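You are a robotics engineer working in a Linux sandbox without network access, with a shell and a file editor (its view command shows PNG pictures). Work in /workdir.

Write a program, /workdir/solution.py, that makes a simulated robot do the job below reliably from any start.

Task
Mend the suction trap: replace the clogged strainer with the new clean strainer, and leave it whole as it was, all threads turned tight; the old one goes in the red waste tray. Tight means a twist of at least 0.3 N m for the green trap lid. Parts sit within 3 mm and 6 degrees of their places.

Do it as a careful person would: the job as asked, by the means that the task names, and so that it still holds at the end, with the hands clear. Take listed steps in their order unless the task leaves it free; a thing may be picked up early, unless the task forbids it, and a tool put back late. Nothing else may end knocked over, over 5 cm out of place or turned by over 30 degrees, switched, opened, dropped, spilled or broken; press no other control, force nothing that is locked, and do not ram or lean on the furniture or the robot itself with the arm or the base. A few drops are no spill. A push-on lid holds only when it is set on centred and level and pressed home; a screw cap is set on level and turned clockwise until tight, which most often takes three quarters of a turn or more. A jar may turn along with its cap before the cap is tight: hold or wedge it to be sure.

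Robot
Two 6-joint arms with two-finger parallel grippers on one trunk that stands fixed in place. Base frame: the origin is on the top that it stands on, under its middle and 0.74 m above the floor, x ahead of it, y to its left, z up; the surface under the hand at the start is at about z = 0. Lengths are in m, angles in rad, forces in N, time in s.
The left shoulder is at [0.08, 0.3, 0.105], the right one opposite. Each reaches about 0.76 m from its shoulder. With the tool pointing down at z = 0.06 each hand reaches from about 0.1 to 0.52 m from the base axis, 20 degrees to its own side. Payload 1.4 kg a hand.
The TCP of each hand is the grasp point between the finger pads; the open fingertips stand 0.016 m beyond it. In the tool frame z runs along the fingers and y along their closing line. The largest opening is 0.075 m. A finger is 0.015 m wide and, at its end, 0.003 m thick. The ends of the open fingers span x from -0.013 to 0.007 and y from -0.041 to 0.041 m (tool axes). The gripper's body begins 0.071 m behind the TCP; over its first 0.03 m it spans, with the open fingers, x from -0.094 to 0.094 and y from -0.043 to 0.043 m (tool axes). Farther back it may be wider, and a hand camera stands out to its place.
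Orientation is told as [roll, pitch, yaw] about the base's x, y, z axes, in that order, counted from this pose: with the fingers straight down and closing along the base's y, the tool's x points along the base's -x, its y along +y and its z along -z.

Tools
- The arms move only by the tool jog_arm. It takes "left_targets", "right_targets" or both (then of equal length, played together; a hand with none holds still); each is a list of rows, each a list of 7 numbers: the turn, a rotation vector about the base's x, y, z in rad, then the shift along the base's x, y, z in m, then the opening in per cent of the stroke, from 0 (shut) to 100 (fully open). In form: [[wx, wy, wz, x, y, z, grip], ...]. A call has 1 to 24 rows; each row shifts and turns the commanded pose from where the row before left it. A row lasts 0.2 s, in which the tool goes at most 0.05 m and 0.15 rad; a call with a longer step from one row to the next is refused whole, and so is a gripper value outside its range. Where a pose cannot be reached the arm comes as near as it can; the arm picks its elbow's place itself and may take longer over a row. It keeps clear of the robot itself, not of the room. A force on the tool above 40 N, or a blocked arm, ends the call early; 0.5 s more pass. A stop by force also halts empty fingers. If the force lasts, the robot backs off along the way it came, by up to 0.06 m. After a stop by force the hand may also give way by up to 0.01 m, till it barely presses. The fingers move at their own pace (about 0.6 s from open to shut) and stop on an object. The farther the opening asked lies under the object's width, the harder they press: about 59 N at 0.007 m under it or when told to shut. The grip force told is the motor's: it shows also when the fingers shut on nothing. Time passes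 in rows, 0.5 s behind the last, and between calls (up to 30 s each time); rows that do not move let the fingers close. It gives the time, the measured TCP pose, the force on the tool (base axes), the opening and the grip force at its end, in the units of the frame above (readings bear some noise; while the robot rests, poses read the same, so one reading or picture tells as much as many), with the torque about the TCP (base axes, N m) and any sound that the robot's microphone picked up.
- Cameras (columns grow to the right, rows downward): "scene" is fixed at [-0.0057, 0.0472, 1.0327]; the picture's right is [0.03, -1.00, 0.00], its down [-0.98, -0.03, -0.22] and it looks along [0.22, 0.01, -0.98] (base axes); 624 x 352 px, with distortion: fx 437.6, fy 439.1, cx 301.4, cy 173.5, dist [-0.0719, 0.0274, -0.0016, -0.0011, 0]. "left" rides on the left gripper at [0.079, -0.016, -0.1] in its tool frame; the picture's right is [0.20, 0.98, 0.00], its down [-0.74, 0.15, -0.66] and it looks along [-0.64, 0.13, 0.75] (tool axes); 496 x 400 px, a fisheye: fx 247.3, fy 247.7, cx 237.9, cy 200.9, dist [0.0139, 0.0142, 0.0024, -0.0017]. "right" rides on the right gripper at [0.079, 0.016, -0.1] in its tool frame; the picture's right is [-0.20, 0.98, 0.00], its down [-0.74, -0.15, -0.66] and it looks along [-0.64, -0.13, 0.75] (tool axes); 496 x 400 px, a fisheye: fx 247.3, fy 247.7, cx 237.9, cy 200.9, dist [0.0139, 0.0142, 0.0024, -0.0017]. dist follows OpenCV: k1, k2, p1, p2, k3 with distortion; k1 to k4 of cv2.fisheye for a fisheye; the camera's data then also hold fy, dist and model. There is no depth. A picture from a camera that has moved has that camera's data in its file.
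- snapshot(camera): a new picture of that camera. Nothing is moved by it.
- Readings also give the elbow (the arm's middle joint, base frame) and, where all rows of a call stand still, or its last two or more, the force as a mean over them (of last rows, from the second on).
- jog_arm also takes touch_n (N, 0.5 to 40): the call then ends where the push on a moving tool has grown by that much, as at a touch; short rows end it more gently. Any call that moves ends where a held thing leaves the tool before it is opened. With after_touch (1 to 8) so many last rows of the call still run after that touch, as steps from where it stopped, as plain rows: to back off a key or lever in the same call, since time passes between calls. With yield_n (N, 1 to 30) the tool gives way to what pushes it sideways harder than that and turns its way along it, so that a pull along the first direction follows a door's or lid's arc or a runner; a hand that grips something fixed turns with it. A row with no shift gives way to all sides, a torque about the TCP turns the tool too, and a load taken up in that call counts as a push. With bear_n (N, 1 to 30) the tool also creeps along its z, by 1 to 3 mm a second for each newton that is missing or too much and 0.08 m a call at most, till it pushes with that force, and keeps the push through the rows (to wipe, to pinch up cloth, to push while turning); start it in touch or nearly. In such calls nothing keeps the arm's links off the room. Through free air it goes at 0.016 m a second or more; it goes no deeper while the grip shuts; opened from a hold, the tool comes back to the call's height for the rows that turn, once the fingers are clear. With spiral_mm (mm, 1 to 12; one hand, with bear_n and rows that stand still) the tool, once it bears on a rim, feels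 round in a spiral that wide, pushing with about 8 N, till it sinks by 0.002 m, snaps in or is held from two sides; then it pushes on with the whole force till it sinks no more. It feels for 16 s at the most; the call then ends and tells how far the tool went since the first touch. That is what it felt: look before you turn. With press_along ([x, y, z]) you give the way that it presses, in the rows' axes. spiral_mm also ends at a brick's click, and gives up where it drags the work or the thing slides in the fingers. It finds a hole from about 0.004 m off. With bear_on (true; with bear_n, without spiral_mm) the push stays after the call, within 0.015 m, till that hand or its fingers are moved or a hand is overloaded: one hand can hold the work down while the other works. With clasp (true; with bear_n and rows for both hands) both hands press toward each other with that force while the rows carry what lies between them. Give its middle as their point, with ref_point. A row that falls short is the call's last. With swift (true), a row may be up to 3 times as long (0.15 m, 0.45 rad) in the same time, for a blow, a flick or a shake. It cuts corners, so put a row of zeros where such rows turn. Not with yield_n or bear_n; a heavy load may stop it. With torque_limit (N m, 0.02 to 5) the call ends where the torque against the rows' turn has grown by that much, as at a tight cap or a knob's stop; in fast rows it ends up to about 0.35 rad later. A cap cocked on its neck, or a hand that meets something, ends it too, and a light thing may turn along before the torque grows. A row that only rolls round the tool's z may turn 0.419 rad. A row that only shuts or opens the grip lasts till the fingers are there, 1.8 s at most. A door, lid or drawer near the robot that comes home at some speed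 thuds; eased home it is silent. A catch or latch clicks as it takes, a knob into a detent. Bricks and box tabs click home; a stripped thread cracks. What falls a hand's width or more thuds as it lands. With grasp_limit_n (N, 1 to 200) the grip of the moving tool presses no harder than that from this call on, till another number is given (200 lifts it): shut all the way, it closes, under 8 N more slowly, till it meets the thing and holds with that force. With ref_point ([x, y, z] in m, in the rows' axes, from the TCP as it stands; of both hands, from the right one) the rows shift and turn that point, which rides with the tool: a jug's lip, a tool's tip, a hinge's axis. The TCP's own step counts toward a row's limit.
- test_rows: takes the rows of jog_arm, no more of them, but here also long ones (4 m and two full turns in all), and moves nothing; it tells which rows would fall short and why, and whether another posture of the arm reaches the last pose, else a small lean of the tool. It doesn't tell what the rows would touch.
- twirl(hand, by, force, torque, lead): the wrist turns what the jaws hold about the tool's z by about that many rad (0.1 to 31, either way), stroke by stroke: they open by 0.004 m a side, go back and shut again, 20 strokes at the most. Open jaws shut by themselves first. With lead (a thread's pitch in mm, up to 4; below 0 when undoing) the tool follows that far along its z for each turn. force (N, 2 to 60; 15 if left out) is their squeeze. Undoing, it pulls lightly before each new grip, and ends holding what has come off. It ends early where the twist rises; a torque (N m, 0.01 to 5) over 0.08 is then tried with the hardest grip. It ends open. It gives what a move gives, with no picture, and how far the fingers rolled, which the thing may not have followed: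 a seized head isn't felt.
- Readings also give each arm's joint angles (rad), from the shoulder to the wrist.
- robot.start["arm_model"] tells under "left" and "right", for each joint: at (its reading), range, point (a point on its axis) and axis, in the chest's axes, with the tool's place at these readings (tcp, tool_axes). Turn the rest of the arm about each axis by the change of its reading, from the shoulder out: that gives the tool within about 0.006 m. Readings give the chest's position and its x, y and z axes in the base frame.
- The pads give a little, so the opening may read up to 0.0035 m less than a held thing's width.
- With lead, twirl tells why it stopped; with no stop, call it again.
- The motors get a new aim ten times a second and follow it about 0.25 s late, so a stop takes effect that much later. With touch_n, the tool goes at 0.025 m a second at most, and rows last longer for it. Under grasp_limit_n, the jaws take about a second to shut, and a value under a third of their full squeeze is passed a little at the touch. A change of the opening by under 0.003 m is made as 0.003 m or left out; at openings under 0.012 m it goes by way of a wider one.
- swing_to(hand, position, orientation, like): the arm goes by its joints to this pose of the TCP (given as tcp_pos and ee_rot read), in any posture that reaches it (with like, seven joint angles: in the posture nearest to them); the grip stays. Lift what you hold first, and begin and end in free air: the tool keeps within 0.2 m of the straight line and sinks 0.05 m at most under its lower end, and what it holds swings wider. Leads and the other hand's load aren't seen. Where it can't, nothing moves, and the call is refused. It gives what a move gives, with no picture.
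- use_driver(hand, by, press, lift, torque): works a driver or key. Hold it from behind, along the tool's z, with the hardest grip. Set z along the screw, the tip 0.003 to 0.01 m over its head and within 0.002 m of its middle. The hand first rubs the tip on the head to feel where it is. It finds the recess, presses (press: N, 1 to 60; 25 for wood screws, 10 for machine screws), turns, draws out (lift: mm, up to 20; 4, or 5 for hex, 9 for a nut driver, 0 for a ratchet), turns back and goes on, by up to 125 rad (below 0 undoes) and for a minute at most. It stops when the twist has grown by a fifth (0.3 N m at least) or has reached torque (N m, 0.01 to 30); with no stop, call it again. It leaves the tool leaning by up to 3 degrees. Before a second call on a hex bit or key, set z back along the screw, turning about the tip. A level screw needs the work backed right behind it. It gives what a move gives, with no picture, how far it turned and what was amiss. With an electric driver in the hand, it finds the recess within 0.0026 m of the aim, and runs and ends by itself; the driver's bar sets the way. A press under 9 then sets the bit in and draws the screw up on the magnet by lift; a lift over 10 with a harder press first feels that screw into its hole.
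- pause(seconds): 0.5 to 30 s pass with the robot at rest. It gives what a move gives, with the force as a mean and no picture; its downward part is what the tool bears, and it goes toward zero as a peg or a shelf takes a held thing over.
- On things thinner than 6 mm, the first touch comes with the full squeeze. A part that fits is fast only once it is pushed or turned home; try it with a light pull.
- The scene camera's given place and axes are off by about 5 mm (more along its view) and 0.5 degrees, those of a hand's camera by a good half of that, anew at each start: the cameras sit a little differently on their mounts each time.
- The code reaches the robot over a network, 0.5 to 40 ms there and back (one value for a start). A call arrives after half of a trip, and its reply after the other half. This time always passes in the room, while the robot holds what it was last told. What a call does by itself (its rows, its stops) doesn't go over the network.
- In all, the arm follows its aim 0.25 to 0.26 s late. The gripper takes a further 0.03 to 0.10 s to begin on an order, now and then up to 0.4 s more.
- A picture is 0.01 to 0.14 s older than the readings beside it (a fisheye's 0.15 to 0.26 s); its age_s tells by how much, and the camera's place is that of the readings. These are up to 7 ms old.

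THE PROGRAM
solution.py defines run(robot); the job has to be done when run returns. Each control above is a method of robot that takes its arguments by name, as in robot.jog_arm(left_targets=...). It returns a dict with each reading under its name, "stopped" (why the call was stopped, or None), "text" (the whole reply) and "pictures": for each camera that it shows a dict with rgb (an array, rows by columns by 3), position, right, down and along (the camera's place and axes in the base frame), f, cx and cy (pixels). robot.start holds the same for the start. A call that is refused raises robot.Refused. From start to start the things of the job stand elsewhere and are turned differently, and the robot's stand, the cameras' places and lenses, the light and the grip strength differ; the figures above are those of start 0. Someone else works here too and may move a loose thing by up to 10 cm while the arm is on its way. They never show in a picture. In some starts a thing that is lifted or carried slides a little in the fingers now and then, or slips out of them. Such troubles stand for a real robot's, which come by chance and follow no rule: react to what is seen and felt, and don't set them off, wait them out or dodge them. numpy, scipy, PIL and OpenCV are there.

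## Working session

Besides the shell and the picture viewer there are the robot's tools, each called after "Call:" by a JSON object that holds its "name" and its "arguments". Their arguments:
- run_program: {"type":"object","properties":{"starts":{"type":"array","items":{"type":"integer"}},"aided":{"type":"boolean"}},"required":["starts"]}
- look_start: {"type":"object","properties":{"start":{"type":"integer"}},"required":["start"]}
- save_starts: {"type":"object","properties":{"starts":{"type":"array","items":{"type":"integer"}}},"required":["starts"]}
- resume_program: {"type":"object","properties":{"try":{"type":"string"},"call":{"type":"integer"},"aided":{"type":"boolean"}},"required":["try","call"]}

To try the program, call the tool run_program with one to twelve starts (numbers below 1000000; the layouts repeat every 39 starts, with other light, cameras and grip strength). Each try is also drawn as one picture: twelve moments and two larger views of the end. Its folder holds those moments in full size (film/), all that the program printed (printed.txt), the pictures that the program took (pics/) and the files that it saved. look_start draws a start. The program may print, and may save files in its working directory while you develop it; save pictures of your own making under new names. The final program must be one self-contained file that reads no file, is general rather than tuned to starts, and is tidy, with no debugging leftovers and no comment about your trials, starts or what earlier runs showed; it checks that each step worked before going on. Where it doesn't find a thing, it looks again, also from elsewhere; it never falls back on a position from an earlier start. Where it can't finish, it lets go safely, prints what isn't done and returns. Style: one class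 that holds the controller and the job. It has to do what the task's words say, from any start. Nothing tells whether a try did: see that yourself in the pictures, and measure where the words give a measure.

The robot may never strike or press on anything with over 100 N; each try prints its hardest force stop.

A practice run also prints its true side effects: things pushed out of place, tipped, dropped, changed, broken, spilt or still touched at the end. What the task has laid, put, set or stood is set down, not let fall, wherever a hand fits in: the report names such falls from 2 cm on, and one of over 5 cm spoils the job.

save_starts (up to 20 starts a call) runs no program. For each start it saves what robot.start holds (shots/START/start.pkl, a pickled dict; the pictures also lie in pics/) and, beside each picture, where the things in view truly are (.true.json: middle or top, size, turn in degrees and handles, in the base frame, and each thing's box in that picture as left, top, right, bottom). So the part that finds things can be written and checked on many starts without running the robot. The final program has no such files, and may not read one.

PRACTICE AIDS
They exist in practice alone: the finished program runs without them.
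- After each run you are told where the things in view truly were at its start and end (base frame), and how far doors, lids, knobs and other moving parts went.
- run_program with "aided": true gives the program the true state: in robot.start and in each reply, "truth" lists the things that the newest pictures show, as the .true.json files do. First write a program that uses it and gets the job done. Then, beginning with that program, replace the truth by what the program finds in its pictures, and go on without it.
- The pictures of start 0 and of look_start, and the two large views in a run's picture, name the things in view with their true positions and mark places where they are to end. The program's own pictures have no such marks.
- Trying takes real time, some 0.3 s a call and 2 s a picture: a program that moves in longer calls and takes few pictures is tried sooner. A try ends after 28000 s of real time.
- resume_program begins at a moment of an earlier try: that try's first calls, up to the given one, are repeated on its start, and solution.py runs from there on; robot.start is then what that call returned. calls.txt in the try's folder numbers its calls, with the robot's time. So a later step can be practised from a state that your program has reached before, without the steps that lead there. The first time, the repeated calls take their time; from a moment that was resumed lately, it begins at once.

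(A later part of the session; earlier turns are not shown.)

```bash
cd /workdir; mkdir -p viz; cat > summ.py <<'E'
import pickle, json, numpy as np, cv2
ims=[]
for s in range(40):
    st=pickle.load(open(f'shots/{s}/start.pkl','rb'))
    th={}
    for c in ['scene','left','right']:
        for t in json.load(open(f'shots/{s}/pics/000_{c}.true.json'))['things']:
            if 'centre' in t: th.setdefault(t['name']+(str(t['centre']) if t['name']=='leaflet' else ''),t)
    print('---',s, 'L',st['left_tcp_pos'],'R',st['right_tcp_pos'], st['pictures']['scene']['position'])
    oth=[]
    for n,t in th.items():
        if any(k in n for k in ['trap','strainer','waste','leaflet']):
            print('   ',t['name'],t['centre'],t.get('size'),t.get('yaw'),t.get('foot_top_z'))
        else: oth.append(n)
    print('    other:',oth)
    im=st['pictures']['scene']['rgb'].copy()
    cv2.putText(im,str(s),(5,340),0,1,(255,0,0),2)
    ims.append(im)
for k in range(0,40,9):
    g=ims[k:k+9]
    while len(g)<9: g.append(np.zeros_like(ims[0]))
    cv2.imwrite(f'viz/scenes{k//9}.png',np.vstack([np.hstack(g[i:i+3]) for i in (0,3,6)])[...,::-1])
E
python3 summ.py
```

```text
--- 0 L [0.398, 0.2935, 0.1183] R [0.3981, -0.2943, 0.1239] [-0.0057  0.0472  1.0327]
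    suction trap [0.194, 0.05, 0.049] [0.17, 0.14, 0.098] -58.0 [0.0, 0.098]
    clean strainer [0.321, 0.261, 0.04] [0.06, 0.06, 0.079] 38.0 [0.0, 0.079]
    green trap lid [0.194, 0.05, 0.107] [0.088, 0.088, 0.043] -58.0 [0.085, 0.128]
    leaflet [0.519, 0.173, 0.133] [0.42, 0.193, 0.265] -88.0 [0.0, 0.265]
    red waste tray [0.352, -0.165, 0.014] [0.12, 0.12, 0.028] -103.0 [0.0, 0.028]
    leaflet [0.624, -0.28, 0.133] [0.42, 0.193, 0.265] -90.0 [0.0, 0.265]
    other: ['yellow probe', 'green plugger', 'blue mirror', 'instrument rest', 'black spatula', 'purple burnisher', 'red scaler', 'large cassette lid', 'large steel cassette']
--- 1 L [0.1886, 0.6305, 0.1138] R [0.3974, -0.303, 0.125] [-0.1352  0.1127  1.1821]
    suction trap [0.284, 0.406, 0.049] [0.17, 0.14, 0.098] -115.0 [0.0, 0.098]
    clean strainer [0.063, 0.48, 0.04] [0.06, 0.06, 0.079] 106.0 [0.0, 0.079]
    green trap lid [0.284, 0.406, 0.107] [0.088, 0.088, 0.043] -115.0 [0.085, 0.128]
    leaflet [0.524, 0.02, 0.133] [0.42, 0.193, 0.265] -90.0 [0.0, 0.265]
    leaflet [0.534, 0.468, 0.133] [0.42, 0.193, 0.265] -95.0 [0.0, 0.265]
    other: ['large cassette lid', 'large steel cassette', 'yellow probe', 'green plugger', 'blue mirror', 'instrument rest', 'black spatula', 'purple burnisher', 'red scaler']
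--- 2 L [0.3981, 0.2931, 0.1175] R [0.3979, -0.2943, 0.1243] [-0.1126  0.0067  1.0052]
    suction trap [0.171, 0.004, 0.049] [0.17, 0.14, 0.098] -77.0 [0.0, 0.098]
    clean strainer [0.289, 0.245, 0.04] [0.06, 0.06, 0.079] -124.0 [0.0, 0.079]
    green trap lid [0.171, 0.004, 0.107] [0.088, 0.088, 0.043] -77.0 [0.085, 0.128]
    leaflet [0.574, -0.33, 0.133] [0.42, 0.193, 0.265] -90.0 [0.0, 0.265]
    leaflet [0.51, 0.122, 0.133] [0.42, 0.193, 0.265] -97.0 [0.0, 0.265]
    red waste tray [0.242, -0.24, 0.014] [0.12, 0.12, 0.028] -110.0 [0.0, 0.028]
    other: ['yellow probe', 'green plugger', 'blue mirror', 'instrument rest', 'black spatula', 'purple burnisher', 'red scaler', 'large cassette lid', 'large steel cassette']
--- 3 L [0.1876, 0.6298, 0.1153] R [0.3059, -0.2949, 0.1269] [-0.4551 -0.439   1.2107]
    suction trap [0.401, 0.464, 0.049] [0.17, 0.14, 0.098] -62.0 [0.0, 0.098]
    clean strainer [0.215, 0.453, 0.04] [0.06, 0.06, 0.079] 72.0 [0.0, 0.079]
    green trap lid [0.401, 0.464, 0.107] [0.088, 0.088, 0.043] -59.0 [0.085, 0.128]
    red waste tray [0.28, 0.222, 0.014] [0.12, 0.12, 0.028] -80.0 [0.0, 0.028]
    other: ['large steel cassette', 'large cassette lid', 'blue mirror', 'black spatula', 'purple burnisher', 'green plugger', 'red scaler', 'instrument rest', 'yellow probe']
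--- 4 L [0.1916, 0.6282, 0.116] R [0.3054, -0.2946, 0.1264] [-0.1484 -0.1999  0.988 ]
    suction trap [0.307, 0.423, 0.049] [0.17, 0.14, 0.098] -133.0 [0.0, 0.098]
    clean strainer [0.308, 0.64, 0.04] [0.06, 0.06, 0.079] -62.0 [0.0, 0.079]
    green trap lid [0.307, 0.423, 0.107] [0.088, 0.088, 0.043] -133.0 [0.085, 0.128]
    leaflet [0.549, 0.513, 0.133] [0.42, 0.193, 0.265] -89.0 [0.0, 0.265]
    other: ['large steel cassette', 'large cassette lid', 'blue mirror', 'black spatula', 'purple burnisher', 'green plugger', 'red scaler', 'instrument rest', 'yellow probe']
--- 5 L [0.3975, 0.2938, 0.1201] R [0.397, -0.2937, 0.1255] [ 0.0067 -0.1338  1.0519]
    suction trap [0.185, 0.076, 0.049] [0.17, 0.14, 0.098] -89.0 [0.0, 0.098]
    clean strainer [0.287, 0.261, 0.04] [0.06, 0.06, 0.079] -112.0 [0.0, 0.079]
    green trap lid [0.185, 0.076, 0.107] [0.088, 0.088, 0.043] -89.0 [0.085, 0.128]
    leaflet [0.624, -0.28, 0.133] [0.42, 0.193, 0.265] -90.0 [0.0, 0.265]
    leaflet [0.609, 0.177, 0.133] [0.42, 0.193, 0.265] -92.0 [0.0, 0.265]
    red waste tray [0.212, -0.154, 0.014] [0.12, 0.12, 0.028] -85.0 [0.0, 0.028]
    other: ['yellow probe', 'green plugger', 'blue mirror', 'instrument rest', 'black spatula', 'purple burnisher', 'red scaler', 'large cassette lid', 'large steel cassette']
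--- 6 L [0.3984, 0.2931, 0.1168] R [0.3973, -0.2936, 0.1244] [-0.0482  0.7273  1.1732]
    suction trap [0.201, 0.073, 0.049] [0.17, 0.14, 0.098] -58.0 [0.0, 0.098]
    clean strainer [0.242, 0.267, 0.04] [0.06, 0.06, 0.079] 81.0 [0.0, 0.079]
    green trap lid [0.201, 0.073, 0.107] [0.088, 0.088, 0.043] -58.0 [0.085, 0.128]
    leaflet [0.624, -0.28, 0.133] [0.42, 0.193, 0.265] -90.0 [0.0, 0.265]
    leaflet [0.596, 0.172, 0.133] [0.42, 0.193, 0.265] -95.0 [0.0, 0.265]
    red waste tray [0.201, -0.163, 0.014] [0.12, 0.12, 0.028] -77.0 [0.0, 0.028]
    other: ['yellow probe', 'green plugger', 'blue mirror', 'instrument rest', 'black spatula', 'purple burnisher', 'red scaler', 'large cassette lid', 'large steel cassette']
--- 7 L [0.3967, 0.2938, 0.1171] R [0.3976, -0.2934, 0.1246] [-0.1964 -0.5848  0.7197]
    suction trap [0.373, 0.042, 0.049] [0.17, 0.14, 0.098] -150.0 [0.0, 0.098]
    clean strainer [0.319, 0.222, 0.04] [0.06, 0.06, 0.079] 176.0 [0.0, 0.079]
    green trap lid [0.373, 0.042, 0.107] [0.088, 0.088, 0.043] -150.0 [0.085, 0.128]
    leaflet [0.624, -0.28, 0.133] [0.42, 0.193, 0.265] -90.0 [0.0, 0.265]
    leaflet [0.641, 0.177, 0.133] [0.42, 0.193, 0.265] -87.0 [0.0, 0.265]
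    red waste tray [0.165, -0.107, 0.014] [0.12, 0.12, 0.028] -62.0 [0.0, 0.028]
    other: ['yellow probe', 'green plugger', 'blue mirror', 'instrument rest', 'black spatula', 'purple burnisher', 'red scaler', 'large cassette lid', 'large steel cassette']
--- 8 L [0.3982, 0.2931, 0.1168] R [0.398, -0.2935, 0.1241] [-0.1675  0.0499  1.0144]
    suction trap [0.345, 0.04, 0.049] [0.17, 0.14, 0.098] -82.0 [0.0, 0.098]
    clean strainer [0.108, 0.071, 0.04] [0.06, 0.06, 0.079] -140.0 [0.0, 0.079]
    green trap lid [0.345, 0.04, 0.107] [0.088, 0.088, 0.043] -82.0 [0.085, 0.128]
    leaflet [0.624, -0.28, 0.133] [0.42, 0.193, 0.265] -90.0 [0.0, 0.265]
    leaflet [0.604, 0.165, 0.133] [0.42, 0.193, 0.265] -84.0 [0.0, 0.265]
    red waste tray [0.207, -0.156, 0.014] [0.12, 0.12, 0.028] -73.0 [0.0, 0.028]
    other: ['yellow probe', 'green plugger', 'blue mirror', 'instrument rest', 'black spatula', 'purple burnisher', 'red scaler', 'large cassette lid', 'large steel cassette']
--- 9 L [0.3979, 0.2937, 0.1168] R [0.3975, -0.294, 0.1244] [-0.0121  0.4255  1.3663]
    suction trap [0.39, 0.083, 0.049] [0.17, 0.14, 0.098] -70.0 [0.0, 0.098]
    clean strainer [0.24, 0.106, 0.04] [0.06, 0.06, 0.079] 14.0 [0.0, 0.079]
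    green trap lid [0.39, 0.083, 0.107] [0.088, 0.088, 0.043] -70.0 [0.085, 0.128]
    leaflet [0.624, -0.28, 0.133] [0.42, 0.193, 0.265] -90.0 [0.0, 0.265]
    leaflet [0.653, 0.176, 0.133] [0.42, 0.193, 0.265] -92.0 [0.0, 0.265]
    red waste tray [0.174, -0.064, 0.014] [0.12, 0.12, 0.028] -69.0 [0.0, 0.028]
    other: ['yellow probe', 'green plugger', 'blue mirror', 'instrument rest', 'black spatula', 'purple burnisher', 'red scaler', 'large cassette lid', 'large steel cassette']
--- 10 L [0.1872, 0.6294, 0.1248] R [0.3057, -0.2939, 0.1263] [-0.1526 -0.3193  1.006 ]
    suction trap [0.33, 0.432, 0.049] [0.17, 0.14, 0.098] -83.0 [0.0, 0.098]
    clean strainer [0.168, 0.473, 0.04] [0.06, 0.06, 0.079] 102.0 [0.0, 0.079]
    green trap lid [0.33, 0.432, 0.107] [0.088, 0.088, 0.043] -83.0 [0.085, 0.128]
    leaflet [0.529, 0.508, 0.133] [0.42, 0.193, 0.265] -91.0 [0.0, 0.265]
    red waste tray [0.226, 0.217, 0.014] [0.12, 0.12, 0.028] -53.0 [0.0, 0.028]
    other: ['large steel cassette', 'large cassette lid', 'blue mirror', 'black spatula', 'purple burnisher', 'green plugger', 'red scaler', 'instrument rest', 'yellow probe']
--- 11 L [0.3969, 0.2937, 0.1169] R [0.3982, -0.2938, 0.1246] [-0.0046  0.028   1.0249]
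    suction trap [0.16, 0.021, 0.049] [0.17, 0.14, 0.098] -76.0 [0.0, 0.098]
    clean strainer [0.236, 0.214, 0.04] [0.06, 0.06, 0.079] 21.0 [0.0, 0.079]
    green trap lid [0.16, 0.021, 0.107] [0.088, 0.088, 0.043] -76.0 [0.085, 0.128]
    leaflet [0.574, -0.33, 0.133] [0.42, 0.193, 0.265] -90.0 [0.0, 0.265]
    red waste tray [0.256, -0.218, 0.014] [0.12, 0.12, 0.028] -103.0 [0.0, 0.028]
    leaflet [0.512, 0.116, 0.133] [0.42, 0.193, 0.265] -93.0 [0.0, 0.265]
    other: ['yellow probe', 'green plugger', 'blue mirror', 'instrument rest', 'black spatula', 'purple burnisher', 'red scaler', 'large cassette lid', 'large steel cassette']
--- 12 L [0.397, 0.2935, 0.1228] R [0.3971, -0.2936, 0.1178] [-0.0769  0.2588  1.0249]
    suction trap [0.263, 0.042, 0.049] [0.17, 0.14, 0.098] -92.0 [0.0, 0.098]
    clean strainer [0.046, 0.157, 0.04] [0.06, 0.06, 0.079] 4.0 [0.0, 0.079]
    green trap lid [0.263, 0.042, 0.107] [0.088, 0.088, 0.043] -92.0 [0.085, 0.128]
    leaflet [0.574, -0.33, 0.133] [0.42, 0.193, 0.265] -90.0 [0.0, 0.265]
    red waste tray [0.259, -0.147, 0.014] [0.12, 0.12, 0.028] -100.0 [0.0, 0.028]
    leaflet [0.57, 0.111, 0.133] [0.42, 0.193, 0.265] -89.0 [0.0, 0.265]
    other: ['yellow probe', 'green plugger', 'blue mirror', 'instrument rest', 'black spatula', 'purple burnisher', 'red scaler', 'large cassette lid', 'large steel cassette']
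--- 13 L [0.1885, 0.6302, 0.1134] R [0.3056, -0.2946, 0.1263] [0.0184 0.2885 1.1623]
    suction trap [0.272, 0.38, 0.049] [0.17, 0.14, 0.098] -80.0 [0.0, 0.098]
    clean strainer [0.288, 0.581, 0.04] [0.06, 0.06, 0.079] -10.0 [0.0, 0.079]
    green trap lid [0.272, 0.38, 0.107] [0.088, 0.088, 0.043] -80.0 [0.085, 0.128]
    leaflet [0.607, 0.521, 0.133] [0.42, 0.193, 0.265] -89.0 [0.0, 0.265]
    other: ['large steel cassette', 'large cassette lid', 'blue mirror', 'black spatula', 'purple burnisher', 'green plugger', 'red scaler', 'instrument rest', 'yellow probe']
--- 14 L [0.3872, 0.2201, 0.1389] R [0.3056, -0.2941, 0.1266] [-0.0211  0.6942  0.9709]
    suction trap [0.404, 0.321, 0.049] [0.17, 0.14, 0.098] -70.0 [0.0, 0.098]
    clean strainer [0.366, 0.512, 0.04] [0.06, 0.06, 0.079] 120.0 [0.0, 0.079]
    green trap lid [0.404, 0.321, 0.107] [0.088, 0.088, 0.043] -70.0 [0.085, 0.128]
    red waste tray [0.22, 0.09, 0.014] [0.12, 0.12, 0.028] -95.0 [0.0, 0.028]
    leaflet [0.63, 0.428, 0.133] [0.42, 0.193, 0.265] -94.0 [0.0, 0.265]
    leaflet [0.624, -0.03, 0.133] [0.42, 0.193, 0.265] -90.0 [0.0, 0.265]
    other: ['large steel cassette', 'large cassette lid', 'blue mirror', 'black spatula', 'purple burnisher', 'green plugger', 'instrument rest', 'red scaler', 'yellow probe']
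--- 15 L [0.3973, 0.2936, 0.1174] R [0.3983, -0.294, 0.1246] [-0.187   0.7305  1.1147]
    suction trap [0.188, 0.052, 0.049] [0.17, 0.14, 0.098] -102.0 [0.0, 0.098]
    clean strainer [0.304, 0.258, 0.04] [0.06, 0.06, 0.079] 148.0 [0.0, 0.079]
    green trap lid [0.188, 0.052, 0.107] [0.088, 0.088, 0.043] -102.0 [0.085, 0.128]
    leaflet [0.624, -0.28, 0.133] [0.42, 0.193, 0.265] -90.0 [0.0, 0.265]
    red waste tray [0.404, -0.055, 0.014] [0.12, 0.12, 0.028] -98.0 [0.0, 0.028]
    leaflet [0.65, 0.159, 0.133] [0.42, 0.193, 0.265] -89.0 [0.0, 0.265]
    other: ['yellow probe', 'green plugger', 'blue mirror', 'instrument rest', 'black spatula', 'purple burnisher', 'red scaler', 'large cassette lid', 'large steel cassette']
--- 16 L [0.1872, 0.6282, 0.107] R [0.3057, -0.2935, 0.1264] [0.1589 1.0733 0.6754]
    suction trap [0.236, 0.431, 0.049] [0.17, 0.14, 0.098] -38.0 [0.0, 0.098]
    clean strainer [0.265, 0.625, 0.04] [0.06, 0.06, 0.079] 44.0 [0.0, 0.079]
    green trap lid [0.236, 0.431, 0.107] [0.088, 0.088, 0.043] -38.0 [0.085, 0.128]
    leaflet [0.547, 0.521, 0.133] [0.42, 0.193, 0.265] -95.0 [0.0, 0.265]
    red waste tray [0.277, 0.225, 0.014] [0.12, 0.12, 0.028] -81.0 [0.0, 0.028]
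    other: ['large steel cassette', 'large cassette lid', 'blue mirror', 'black spatula', 'purple burnisher', 'green plugger', 'red scaler', 'instrument rest', 'yellow probe']
--- 17 L [0.3974, 0.2945, 0.1206] R [0.3051, -0.2947, 0.1271] [0.0617 0.9035 0.8082]
    suction trap [0.355, 0.315, 0.049] [0.17, 0.14, 0.098] -127.0 [0.0, 0.098]
    clean strainer [0.159, 0.444, 0.04] [0.06, 0.06, 0.079] 44.0 [0.0, 0.079]
    green trap lid [0.355, 0.315, 0.107] [0.088, 0.088, 0.043] -127.0 [0.085, 0.128]
    leaflet [0.638, 0.427, 0.133] [0.42, 0.193, 0.265] -87.0 [0.0, 0.265]
    red waste tray [0.305, 0.062, 0.014] [0.12, 0.12, 0.028] -72.0 [0.0, 0.028]
    leaflet [0.624, -0.03, 0.133] [0.42, 0.193, 0.265] -90.0 [0.0, 0.265]
    other: ['large steel cassette', 'large cassette lid', 'blue mirror', 'black spatula', 'purple burnisher', 'green plugger', 'instrument rest', 'red scaler', 'yellow probe']
--- 18 L [0.1605, 0.543, 0.124] R [0.3051, -0.2944, 0.1295] [-0.5438 -0.5033  1.1518]
    suction trap [0.309, 0.398, 0.049] [0.17, 0.14, 0.098] -131.0 [0.0, 0.098]
    clean strainer [0.129, 0.531, 0.04] [0.06, 0.06, 0.079] -107.0 [0.0, 0.079]
    green trap lid [0.309, 0.398, 0.107] [0.088, 0.088, 0.043] -131.0 [0.085, 0.128]
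    leaflet [0.547, 0.521, 0.133] [0.42, 0.193, 0.265] -91.0 [0.0, 0.265]
    red waste tray [0.243, 0.184, 0.014] [0.12, 0.12, 0.028] -114.0 [0.0, 0.028]
    leaflet [0.574, 0.07, 0.133] [0.42, 0.193, 0.265] -90.0 [0.0, 0.265]
    other: ['large cassette lid', 'large steel cassette', 'blue mirror', 'green plugger', 'yellow probe', 'black spatula', 'instrument rest', 'purple burnisher', 'red scaler']
--- 19 L [0.3976, 0.2936, 0.1116] R [0.3978, -0.2936, 0.1234] [ 0.0112 -0.0278  1.0416]
    suction trap [0.207, 0.092, 0.049] [0.17, 0.14, 0.098] -77.0 [0.0, 0.098]
    clean strainer [0.35, 0.107, 0.04] [0.06, 0.06, 0.079] 109.0 [0.0, 0.079]
    green trap lid [0.207, 0.092, 0.107] [0.088, 0.088, 0.043] -77.0 [0.085, 0.128]
    red waste tray [0.324, -0.121, 0.014] [0.12, 0.12, 0.028] -72.0 [0.0, 0.028]
    leaflet [0.624, -0.28, 0.133] [0.42, 0.193, 0.265] -90.0 [0.0, 0.265]
    leaflet [0.581, 0.157, 0.133] [0.42, 0.193, 0.265] -90.0 [0.0, 0.265]
    other: ['yellow probe', 'green plugger', 'blue mirror', 'instrument rest', 'black spatula', 'purple burnisher', 'red scaler', 'large cassette lid', 'large steel cassette']
--- 20 L [0.3972, 0.2943, 0.12] R [0.3055, -0.2946, 0.1269] [-0.1653 -0.2909  0.9789]
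    suction trap [0.287, 0.35, 0.049] [0.17, 0.14, 0.098] -72.0 [0.0, 0.098]
    clean strainer [0.208, 0.523, 0.04] [0.06, 0.06, 0.079] -112.0 [0.0, 0.079]
    green trap lid [0.287, 0.35, 0.107] [0.088, 0.088, 0.043] -72.0 [0.085, 0.128]
    red waste tray [0.295, 0.088, 0.014] [0.12, 0.12, 0.028] -123.0 [0.0, 0.028]
    leaflet [0.629, 0.419, 0.133] [0.42, 0.193, 0.265] -89.0 [0.0, 0.265]
    leaflet [0.624, -0.03, 0.133] [0.42, 0.193, 0.265] -90.0 [0.0, 0.265]
    other: ['large steel cassette', 'large cassette lid', 'blue mirror', 'black spatula', 'purple burnisher', 'green plugger', 'instrument rest', 'red scaler', 'yellow probe']
--- 21 L [0.3969, 0.2934, 0.1169] R [0.3977, -0.294, 0.1241] [-0.0981 -0.5873  0.7084]
    suction trap [0.341, 0.086, 0.049] [0.17, 0.14, 0.098] -94.0 [0.0, 0.098]
    clean strainer [0.289, 0.234, 0.04] [0.06, 0.06, 0.079] -13.0 [0.0, 0.079]
    green trap lid [0.341, 0.086, 0.107] [0.088, 0.088, 0.043] -94.0 [0.085, 0.128]
    red waste tray [0.26, -0.175, 0.014] [0.12, 0.12, 0.028] -102.0 [0.0, 0.028]
    leaflet [0.624, -0.28, 0.133] [0.42, 0.193, 0.265] -90.0 [0.0, 0.265]
    leaflet [0.631, 0.169, 0.133] [0.42, 0.193, 0.265] -88.0 [0.0, 0.265]
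    other: ['yellow probe', 'green plugger', 'blue mirror', 'instrument rest', 'black spatula', 'purple burnisher', 'red scaler', 'large cassette lid', 'large steel cassette']
--- 22 L [0.3967, 0.2928, 0.1168] R [0.3968, -0.2938, 0.1246] [-0.1293  0.041   1.0061]
    suction trap [0.191, 0.052, 0.049] [0.17, 0.14, 0.098] -60.0 [0.0, 0.098]
    clean strainer [0.316, 0.273, 0.04] [0.06, 0.06, 0.079] 25.0 [0.0, 0.079]
    green trap lid [0.191, 0.052, 0.107] [0.088, 0.088, 0.043] -60.0 [0.085, 0.128]
    leaflet [0.552, 0.165, 0.133] [0.42, 0.193, 0.265] -95.0 [0.0, 0.265]
    red waste tray [0.265, -0.16, 0.014] [0.12, 0.12, 0.028] -58.0 [0.0, 0.028]
    leaflet [0.624, -0.28, 0.133] [0.42, 0.193, 0.265] -90.0 [0.0, 0.265]
    other: ['yellow probe', 'green plugger', 'blue mirror', 'instrument rest', 'black spatula', 'purple burnisher', 'red scaler', 'large cassette lid', 'large steel cassette']
--- 23 L [0.3976, 0.2938, 0.1241] R [0.3054, -0.2949, 0.1271] [-0.1736 -0.1152  1.4417]
    suction trap [0.271, 0.296, 0.049] [0.17, 0.14, 0.098] -86.0 [0.0, 0.098]
    clean strainer [0.178, 0.531, 0.04] [0.06, 0.06, 0.079] 159.0 [0.0, 0.079]
    green trap lid [0.271, 0.296, 0.107] [0.088, 0.088, 0.043] -86.0 [0.085, 0.128]
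    leaflet [0.575, 0.42, 0.133] [0.42, 0.193, 0.265] -88.0 [0.0, 0.265]
    red waste tray [0.159, 0.083, 0.014] [0.12, 0.12, 0.028] -82.0 [0.0, 0.028]
    leaflet [0.574, -0.03, 0.133] [0.42, 0.193, 0.265] -90.0 [0.0, 0.265]
    other: ['large cassette lid', 'large steel cassette', 'blue mirror', 'green plugger', 'yellow probe', 'black spatula', 'instrument rest', 'purple burnisher', 'red scaler']
--- 24 L [0.3976, 0.2937, 0.1165] R [0.397, -0.2933, 0.1242] [-0.0514 -0.5128  0.8693]
    suction trap [0.164, -0.011, 0.049] [0.17, 0.14, 0.098] -88.0 [0.0, 0.098]
    clean strainer [0.398, 0.125, 0.04] [0.06, 0.06, 0.079] -164.0 [0.0, 0.079]
    green trap lid [0.164, -0.011, 0.107] [0.088, 0.088, 0.043] -88.0 [0.085, 0.128]
    leaflet [0.567, 0.177, 0.133] [0.42, 0.193, 0.265] -94.0 [0.0, 0.265]
    leaflet [0.624, -0.28, 0.133] [0.42, 0.193, 0.265] -90.0 [0.0, 0.265]
    red waste tray [0.34, 0.003, 0.014] [0.12, 0.12, 0.028] -82.0 [0.0, 0.028]
    other: ['yellow probe', 'green plugger', 'blue mirror', 'instrument rest', 'black spatula', 'purple burnisher', 'red scaler', 'large cassette lid', 'large steel cassette']
--- 25 L [0.3978, 0.2934, 0.1167] R [0.3982, -0.2938, 0.1245] [-0.1077 -0.5638  0.7356]
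    suction trap [0.206, 0.042, 0.049] [0.17, 0.14, 0.098] -68.0 [0.0, 0.098]
    clean strainer [0.351, 0.302, 0.04] [0.06, 0.06, 0.079] 36.0 [0.0, 0.079]
    green trap lid [0.206, 0.042, 0.107] [0.088, 0.088, 0.043] -68.0 [0.085, 0.128]
    leaflet [0.624, -0.28, 0.133] [0.42, 0.193, 0.265] -90.0 [0.0, 0.265]
    leaflet [0.624, 0.168, 0.133] [0.42, 0.193, 0.265] -88.0 [0.0, 0.265]
    red waste tray [0.213, -0.15, 0.014] [0.12, 0.12, 0.028] -87.0 [0.0, 0.028]
    other: ['yellow probe', 'green plugger', 'blue mirror', 'instrument rest', 'black spatula', 'purple burnisher', 'red scaler', 'large cassette lid', 'large steel cassette']
--- 26 L [0.3974, 0.2938, 0.1109] R [0.3973, -0.2939, 0.1248] [-0.3007 -0.6835  1.1287]
    suction trap [0.39, 0.052, 0.049] [0.17, 0.14, 0.098] -121.0 [0.0, 0.098]
    clean strainer [0.135, 0.019, 0.04] [0.06, 0.06, 0.079] -131.0 [0.0, 0.079]
    green trap lid [0.39, 0.052, 0.107] [0.088, 0.088, 0.043] -121.0 [0.085, 0.128]
    red waste tray [0.265, -0.179, 0.014] [0.12, 0.12, 0.028] -97.0 [0.0, 0.028]
    leaflet [0.624, -0.28, 0.133] [0.42, 0.193, 0.265] -90.0 [0.0, 0.265]
    leaflet [0.649, 0.168, 0.133] [0.42, 0.193, 0.265] -92.0 [0.0, 0.265]
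    other: ['yellow probe', 'green plugger', 'blue mirror', 'instrument rest', 'black spatula', 'purple burnisher', 'red scaler', 'large cassette lid', 'large steel cassette']
--- 27 L [0.3977, 0.2935, 0.117] R [0.3968, -0.2942, 0.1249] [-0.2968 -0.566   0.6833]
    suction trap [0.342, 0.025, 0.049] [0.17, 0.14, 0.098] -88.0 [0.0, 0.098]
    clean strainer [0.441, 0.212, 0.04] [0.06, 0.06, 0.079] 100.0 [0.0, 0.079]
    green trap lid [0.342, 0.025, 0.107] [0.088, 0.088, 0.043] -88.0 [0.085, 0.128]
    leaflet [0.624, -0.28, 0.133] [0.42, 0.193, 0.265] -90.0 [0.0, 0.265]
    leaflet [0.651, 0.165, 0.133] [0.42, 0.193, 0.265] -91.0 [0.0, 0.265]
    red waste tray [0.149, -0.066, 0.014] [0.12, 0.12, 0.028] -117.0 [0.0, 0.028]
    other: ['yellow probe', 'green plugger', 'blue mirror', 'instrument rest', 'black spatula', 'purple burnisher', 'red scaler', 'large cassette lid', 'large steel cassette']
--- 28 L [0.3977, 0.2936, 0.1173] R [0.3982, -0.2937, 0.1246] [ 0.0261 -0.0119  1.0391]
    suction trap [0.158, 0.003, 0.049] [0.17, 0.14, 0.098] -114.0 [0.0, 0.098]
    clean strainer [0.214, 0.2, 0.04] [0.06, 0.06, 0.079] -111.0 [0.0, 0.079]
    green trap lid [0.158, 0.003, 0.107] [0.088, 0.088, 0.043] -114.0 [0.085, 0.128]
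    leaflet [0.574, -0.33, 0.133] [0.42, 0.193, 0.265] -90.0 [0.0, 0.265]
    red waste tray [0.319, -0.188, 0.014] [0.12, 0.12, 0.028] -100.0 [0.0, 0.028]
    leaflet [0.53, 0.131, 0.133] [0.42, 0.193, 0.265] -90.0 [0.0, 0.265]
    other: ['yellow probe', 'green plugger', 'blue mirror', 'instrument rest', 'black spatula', 'purple burnisher', 'red scaler', 'large cassette lid', 'large steel cassette']
--- 29 L [0.397, 0.2935, 0.1166] R [0.3974, -0.294, 0.1241] [-0.0832 -0.4269  0.8738]
    suction trap [0.332, 0.041, 0.049] [0.17, 0.14, 0.098] -78.0 [0.0, 0.098]
    clean strainer [0.224, 0.212, 0.04] [0.06, 0.06, 0.079] 67.0 [0.0, 0.079]
    green trap lid [0.332, 0.041, 0.107] [0.088, 0.088, 0.043] -78.0 [0.085, 0.128]
    red waste tray [0.304, -0.167, 0.014] [0.12, 0.12, 0.028] -90.0 [0.0, 0.028]
    leaflet [0.624, -0.28, 0.133] [0.42, 0.193, 0.265] -90.0 [0.0, 0.265]
    leaflet [0.596, 0.163, 0.133] [0.42, 0.193, 0.265] -88.0 [0.0, 0.265]
    other: ['yellow probe', 'green plugger', 'blue mirror', 'instrument rest', 'black spatula', 'purple burnisher', 'red scaler', 'large cassette lid', 'large steel cassette']
--- 30 L [0.3973, 0.2935, 0.1186] R [0.3969, -0.2935, 0.1251] [ 0.1156 -0.0898  1.0817]
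    suction trap [0.219, 0.025, 0.049] [0.17, 0.14, 0.098] -89.0 [0.0, 0.098]
    clean strainer [0.213, 0.198, 0.04] [0.06, 0.06, 0.079] -111.0 [0.0, 0.079]
    green trap lid [0.219, 0.025, 0.107] [0.088, 0.088, 0.043] -89.0 [0.085, 0.128]
    red waste tray [0.25, -0.178, 0.014] [0.12, 0.12, 0.028] -66.0 [0.0, 0.028]
    leaflet [0.624, -0.28, 0.133] [0.42, 0.193, 0.265] -90.0 [0.0, 0.265]
    leaflet [0.662, 0.181, 0.133] [0.42, 0.193, 0.265] -91.0 [0.0, 0.265]
    other: ['yellow probe', 'green plugger', 'blue mirror', 'instrument rest', 'black spatula', 'purple burnisher', 'red scaler', 'large cassette lid', 'large steel cassette']
--- 31 L [0.3977, 0.2934, 0.1167] R [0.3973, -0.2932, 0.1245] [-0.1614 -0.6349  1.1741]
    suction trap [0.217, 0.059, 0.049] [0.17, 0.14, 0.098] -58.0 [0.0, 0.098]
    clean strainer [0.325, 0.268, 0.04] [0.06, 0.06, 0.079] -72.0 [0.0, 0.079]
    green trap lid [0.217, 0.059, 0.107] [0.088, 0.088, 0.043] -58.0 [0.085, 0.128]
    leaflet [0.624, -0.28, 0.133] [0.42, 0.193, 0.265] -90.0 [0.0, 0.265]
    leaflet [0.591, 0.161, 0.133] [0.42, 0.193, 0.265] -93.0 [0.0, 0.265]
    red waste tray [0.197, -0.153, 0.014] [0.12, 0.12, 0.028] -68.0 [0.0, 0.028]
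    other: ['yellow probe', 'green plugger', 'blue mirror', 'instrument rest', 'black spatula', 'purple burnisher', 'red scaler', 'large cassette lid', 'large steel cassette']
--- 32 L [0.3984, 0.2942, 0.1254] R [0.3971, -0.2932, 0.1244] [-0.0668 -0.1899  1.3852]
    suction trap [0.18, 0.043, 0.049] [0.17, 0.14, 0.098] -61.0 [0.0, 0.098]
    clean strainer [0.416, -0.002, 0.04] [0.06, 0.06, 0.079] 169.0 [0.0, 0.079]
    green trap lid [0.18, 0.043, 0.107] [0.088, 0.088, 0.043] -61.0 [0.085, 0.128]
    red waste tray [0.34, -0.169, 0.014] [0.12, 0.12, 0.028] -69.0 [0.0, 0.028]
    leaflet [0.624, -0.28, 0.133] [0.42, 0.193, 0.265] -90.0 [0.0, 0.265]
    leaflet [0.6, 0.171, 0.133] [0.42, 0.193, 0.265] -90.0 [0.0, 0.265]
    other: ['yellow probe', 'green plugger', 'blue mirror', 'instrument rest', 'black spatula', 'purple burnisher', 'red scaler', 'large cassette lid', 'large steel cassette']
--- 33 L [0.3972, 0.2936, 0.117] R [0.3979, -0.2944, 0.1249] [-0.3079 -0.4569  0.7461]
    suction trap [0.178, 0.084, 0.049] [0.17, 0.14, 0.098] -110.0 [0.0, 0.098]
    clean strainer [0.321, 0.053, 0.04] [0.06, 0.06, 0.079] 179.0 [0.0, 0.079]
    green trap lid [0.178, 0.084, 0.107] [0.088, 0.088, 0.043] -110.0 [0.085, 0.128]
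    leaflet [0.571, 0.164, 0.133] [0.42, 0.193, 0.265] -94.0 [0.0, 0.265]
    leaflet [0.624, -0.28, 0.133] [0.42, 0.193, 0.265] -90.0 [0.0, 0.265]
    red waste tray [0.239, -0.118, 0.014] [0.12, 0.12, 0.028] -99.0 [0.0, 0.028]
    other: ['yellow probe', 'green plugger', 'blue mirror', 'instrument rest', 'black spatula', 'purple burnisher', 'red scaler', 'large cassette lid', 'large steel cassette']
--- 34 L [0.3974, 0.2939, 0.1178] R [0.3971, -0.2934, 0.1252] [-0.083   0.0742  0.9672]
    suction trap [0.306, 0.102, 0.049] [0.17, 0.14, 0.098] -150.0 [0.0, 0.098]
    clean strainer [0.387, 0.274, 0.04] [0.06, 0.06, 0.079] -5.0 [0.0, 0.079]
    green trap lid [0.306, 0.102, 0.107] [0.088, 0.088, 0.043] -150.0 [0.085, 0.128]
    red waste tray [0.27, -0.183, 0.014] [0.12, 0.12, 0.028] -128.0 [0.0, 0.028]
    leaflet [0.566, 0.167, 0.133] [0.42, 0.193, 0.265] -86.0 [0.0, 0.265]
    leaflet [0.624, -0.28, 0.133] [0.42, 0.193, 0.265] -90.0 [0.0, 0.265]
    other: ['yellow probe', 'green plugger', 'blue mirror', 'instrument rest', 'black spatula', 'purple burnisher', 'red scaler', 'large cassette lid', 'large steel cassette']
--- 35 L [0.3965, 0.2937, 0.1091] R [0.3978, -0.2935, 0.1237] [-0.0754 -0.1627  1.0117]
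    suction trap [0.318, 0.011, 0.049] [0.17, 0.14, 0.098] -85.0 [0.0, 0.098]
    clean strainer [0.346, 0.179, 0.04] [0.06, 0.06, 0.079] -31.0 [0.0, 0.079]
    green trap lid [0.318, 0.011, 0.107] [0.088, 0.088, 0.043] -85.0 [0.085, 0.128]
    leaflet [0.574, -0.33, 0.133] [0.42, 0.193, 0.265] -90.0 [0.0, 0.265]
    leaflet [0.539, 0.118, 0.133] [0.42, 0.193, 0.265] -93.0 [0.0, 0.265]
    red waste tray [0.132, -0.1, 0.014] [0.12, 0.12, 0.028] -77.0 [0.0, 0.028]
    other: ['yellow probe', 'green plugger', 'blue mirror', 'instrument rest', 'black spatula', 'purple burnisher', 'red scaler', 'large cassette lid', 'large steel cassette']
--- 36 L [0.3977, 0.2935, 0.1168] R [0.3967, -0.2932, 0.1243] [-0.2547 -0.6459  0.5172]
    suction trap [0.194, 0.123, 0.049] [0.17, 0.14, 0.098] -119.0 [0.0, 0.098]
    clean strainer [0.263, 0.302, 0.04] [0.06, 0.06, 0.079] 146.0 [0.0, 0.079]
    green trap lid [0.194, 0.123, 0.107] [0.088, 0.088, 0.043] -119.0 [0.085, 0.128]
    leaflet [0.551, 0.172, 0.133] [0.42, 0.193, 0.265] -97.0 [0.0, 0.265]
    leaflet [0.624, -0.28, 0.133] [0.42, 0.193, 0.265] -90.0 [0.0, 0.265]
    red waste tray [0.21, -0.123, 0.014] [0.12, 0.12, 0.028] -60.0 [0.0, 0.028]
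    other: ['yellow probe', 'green plugger', 'blue mirror', 'instrument rest', 'black spatula', 'purple burnisher', 'red scaler', 'large cassette lid', 'large steel cassette']
--- 37 L [0.3971, 0.2938, 0.117] R [0.3974, -0.2934, 0.1241] [-0.0727 -0.4615  0.9121]
    suction trap [0.379, 0.049, 0.049] [0.17, 0.14, 0.098] -53.0 [0.0, 0.098]
    clean strainer [0.284, 0.228, 0.04] [0.06, 0.06, 0.079] -177.0 [0.0, 0.079]
    green trap lid [0.379, 0.049, 0.107] [0.088, 0.088, 0.043] -53.0 [0.085, 0.128]
    leaflet [0.624, -0.28, 0.133] [0.42, 0.193, 0.265] -90.0 [0.0, 0.265]
    leaflet [0.658, 0.166, 0.133] [0.42, 0.193, 0.265] -91.0 [0.0, 0.265]
    red waste tray [0.169, -0.109, 0.014] [0.12, 0.12, 0.028] -88.0 [0.0, 0.028]
    other: ['yellow probe', 'green plugger', 'blue mirror', 'instrument rest', 'black spatula', 'purple burnisher', 'red scaler', 'large cassette lid', 'large steel cassette']
--- 38 L [0.395, 0.2934, 0.1175] R [0.3978, -0.2933, 0.1244] [0.0212 0.111  1.0293]
    suction trap [0.245, 0.005, 0.049] [0.17, 0.14, 0.098] -60.0 [0.0, 0.098]
    clean strainer [0.173, 0.196, 0.04] [0.06, 0.06, 0.079] -51.0 [0.0, 0.079]
    green trap lid [0.245, 0.005, 0.107] [0.088, 0.088, 0.043] -60.0 [0.085, 0.128]
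    leaflet [0.574, -0.33, 0.133] [0.42, 0.193, 0.265] -90.0 [0.0, 0.265]
    leaflet [0.534, 0.122, 0.133] [0.42, 0.193, 0.265] -96.0 [0.0, 0.265]
    red waste tray [0.191, -0.193, 0.014] [0.12, 0.12, 0.028] -96.0 [0.0, 0.028]
    other: ['yellow probe', 'green plugger', 'blue mirror', 'instrument rest', 'black spatula', 'purple burnisher', 'red scaler', 'large cassette lid', 'large steel cassette']
--- 39 L [0.3981, 0.2934, 0.1187] R [0.3981, -0.2943, 0.124] [-0.0018  0.0605  1.0321]
    suction trap [0.194, 0.05, 0.049] [0.17, 0.14, 0.098] -58.0 [0.0, 0.098]
    clean strainer [0.321, 0.261, 0.04] [0.06, 0.06, 0.079] 38.0 [0.0, 0.079]
    green trap lid [0.194, 0.05, 0.107] [0.088, 0.088, 0.043] -58.0 [0.085, 0.128]
    leaflet [0.519, 0.172, 0.133] [0.42, 0.193, 0.265] -88.0 [0.0, 0.265]
    red waste tray [0.352, -0.165, 0.014] [0.12, 0.12, 0.028] -103.0 [0.0, 0.028]
    leaflet [0.624, -0.28, 0.133] [0.42, 0.193, 0.265] -90.0 [0.0, 0.265]
    other: ['yellow probe', 'green plugger', 'blue mirror', 'instrument rest', 'black spatula', 'purple burnisher', 'red scaler', 'large cassette lid', 'large steel cassette']
```

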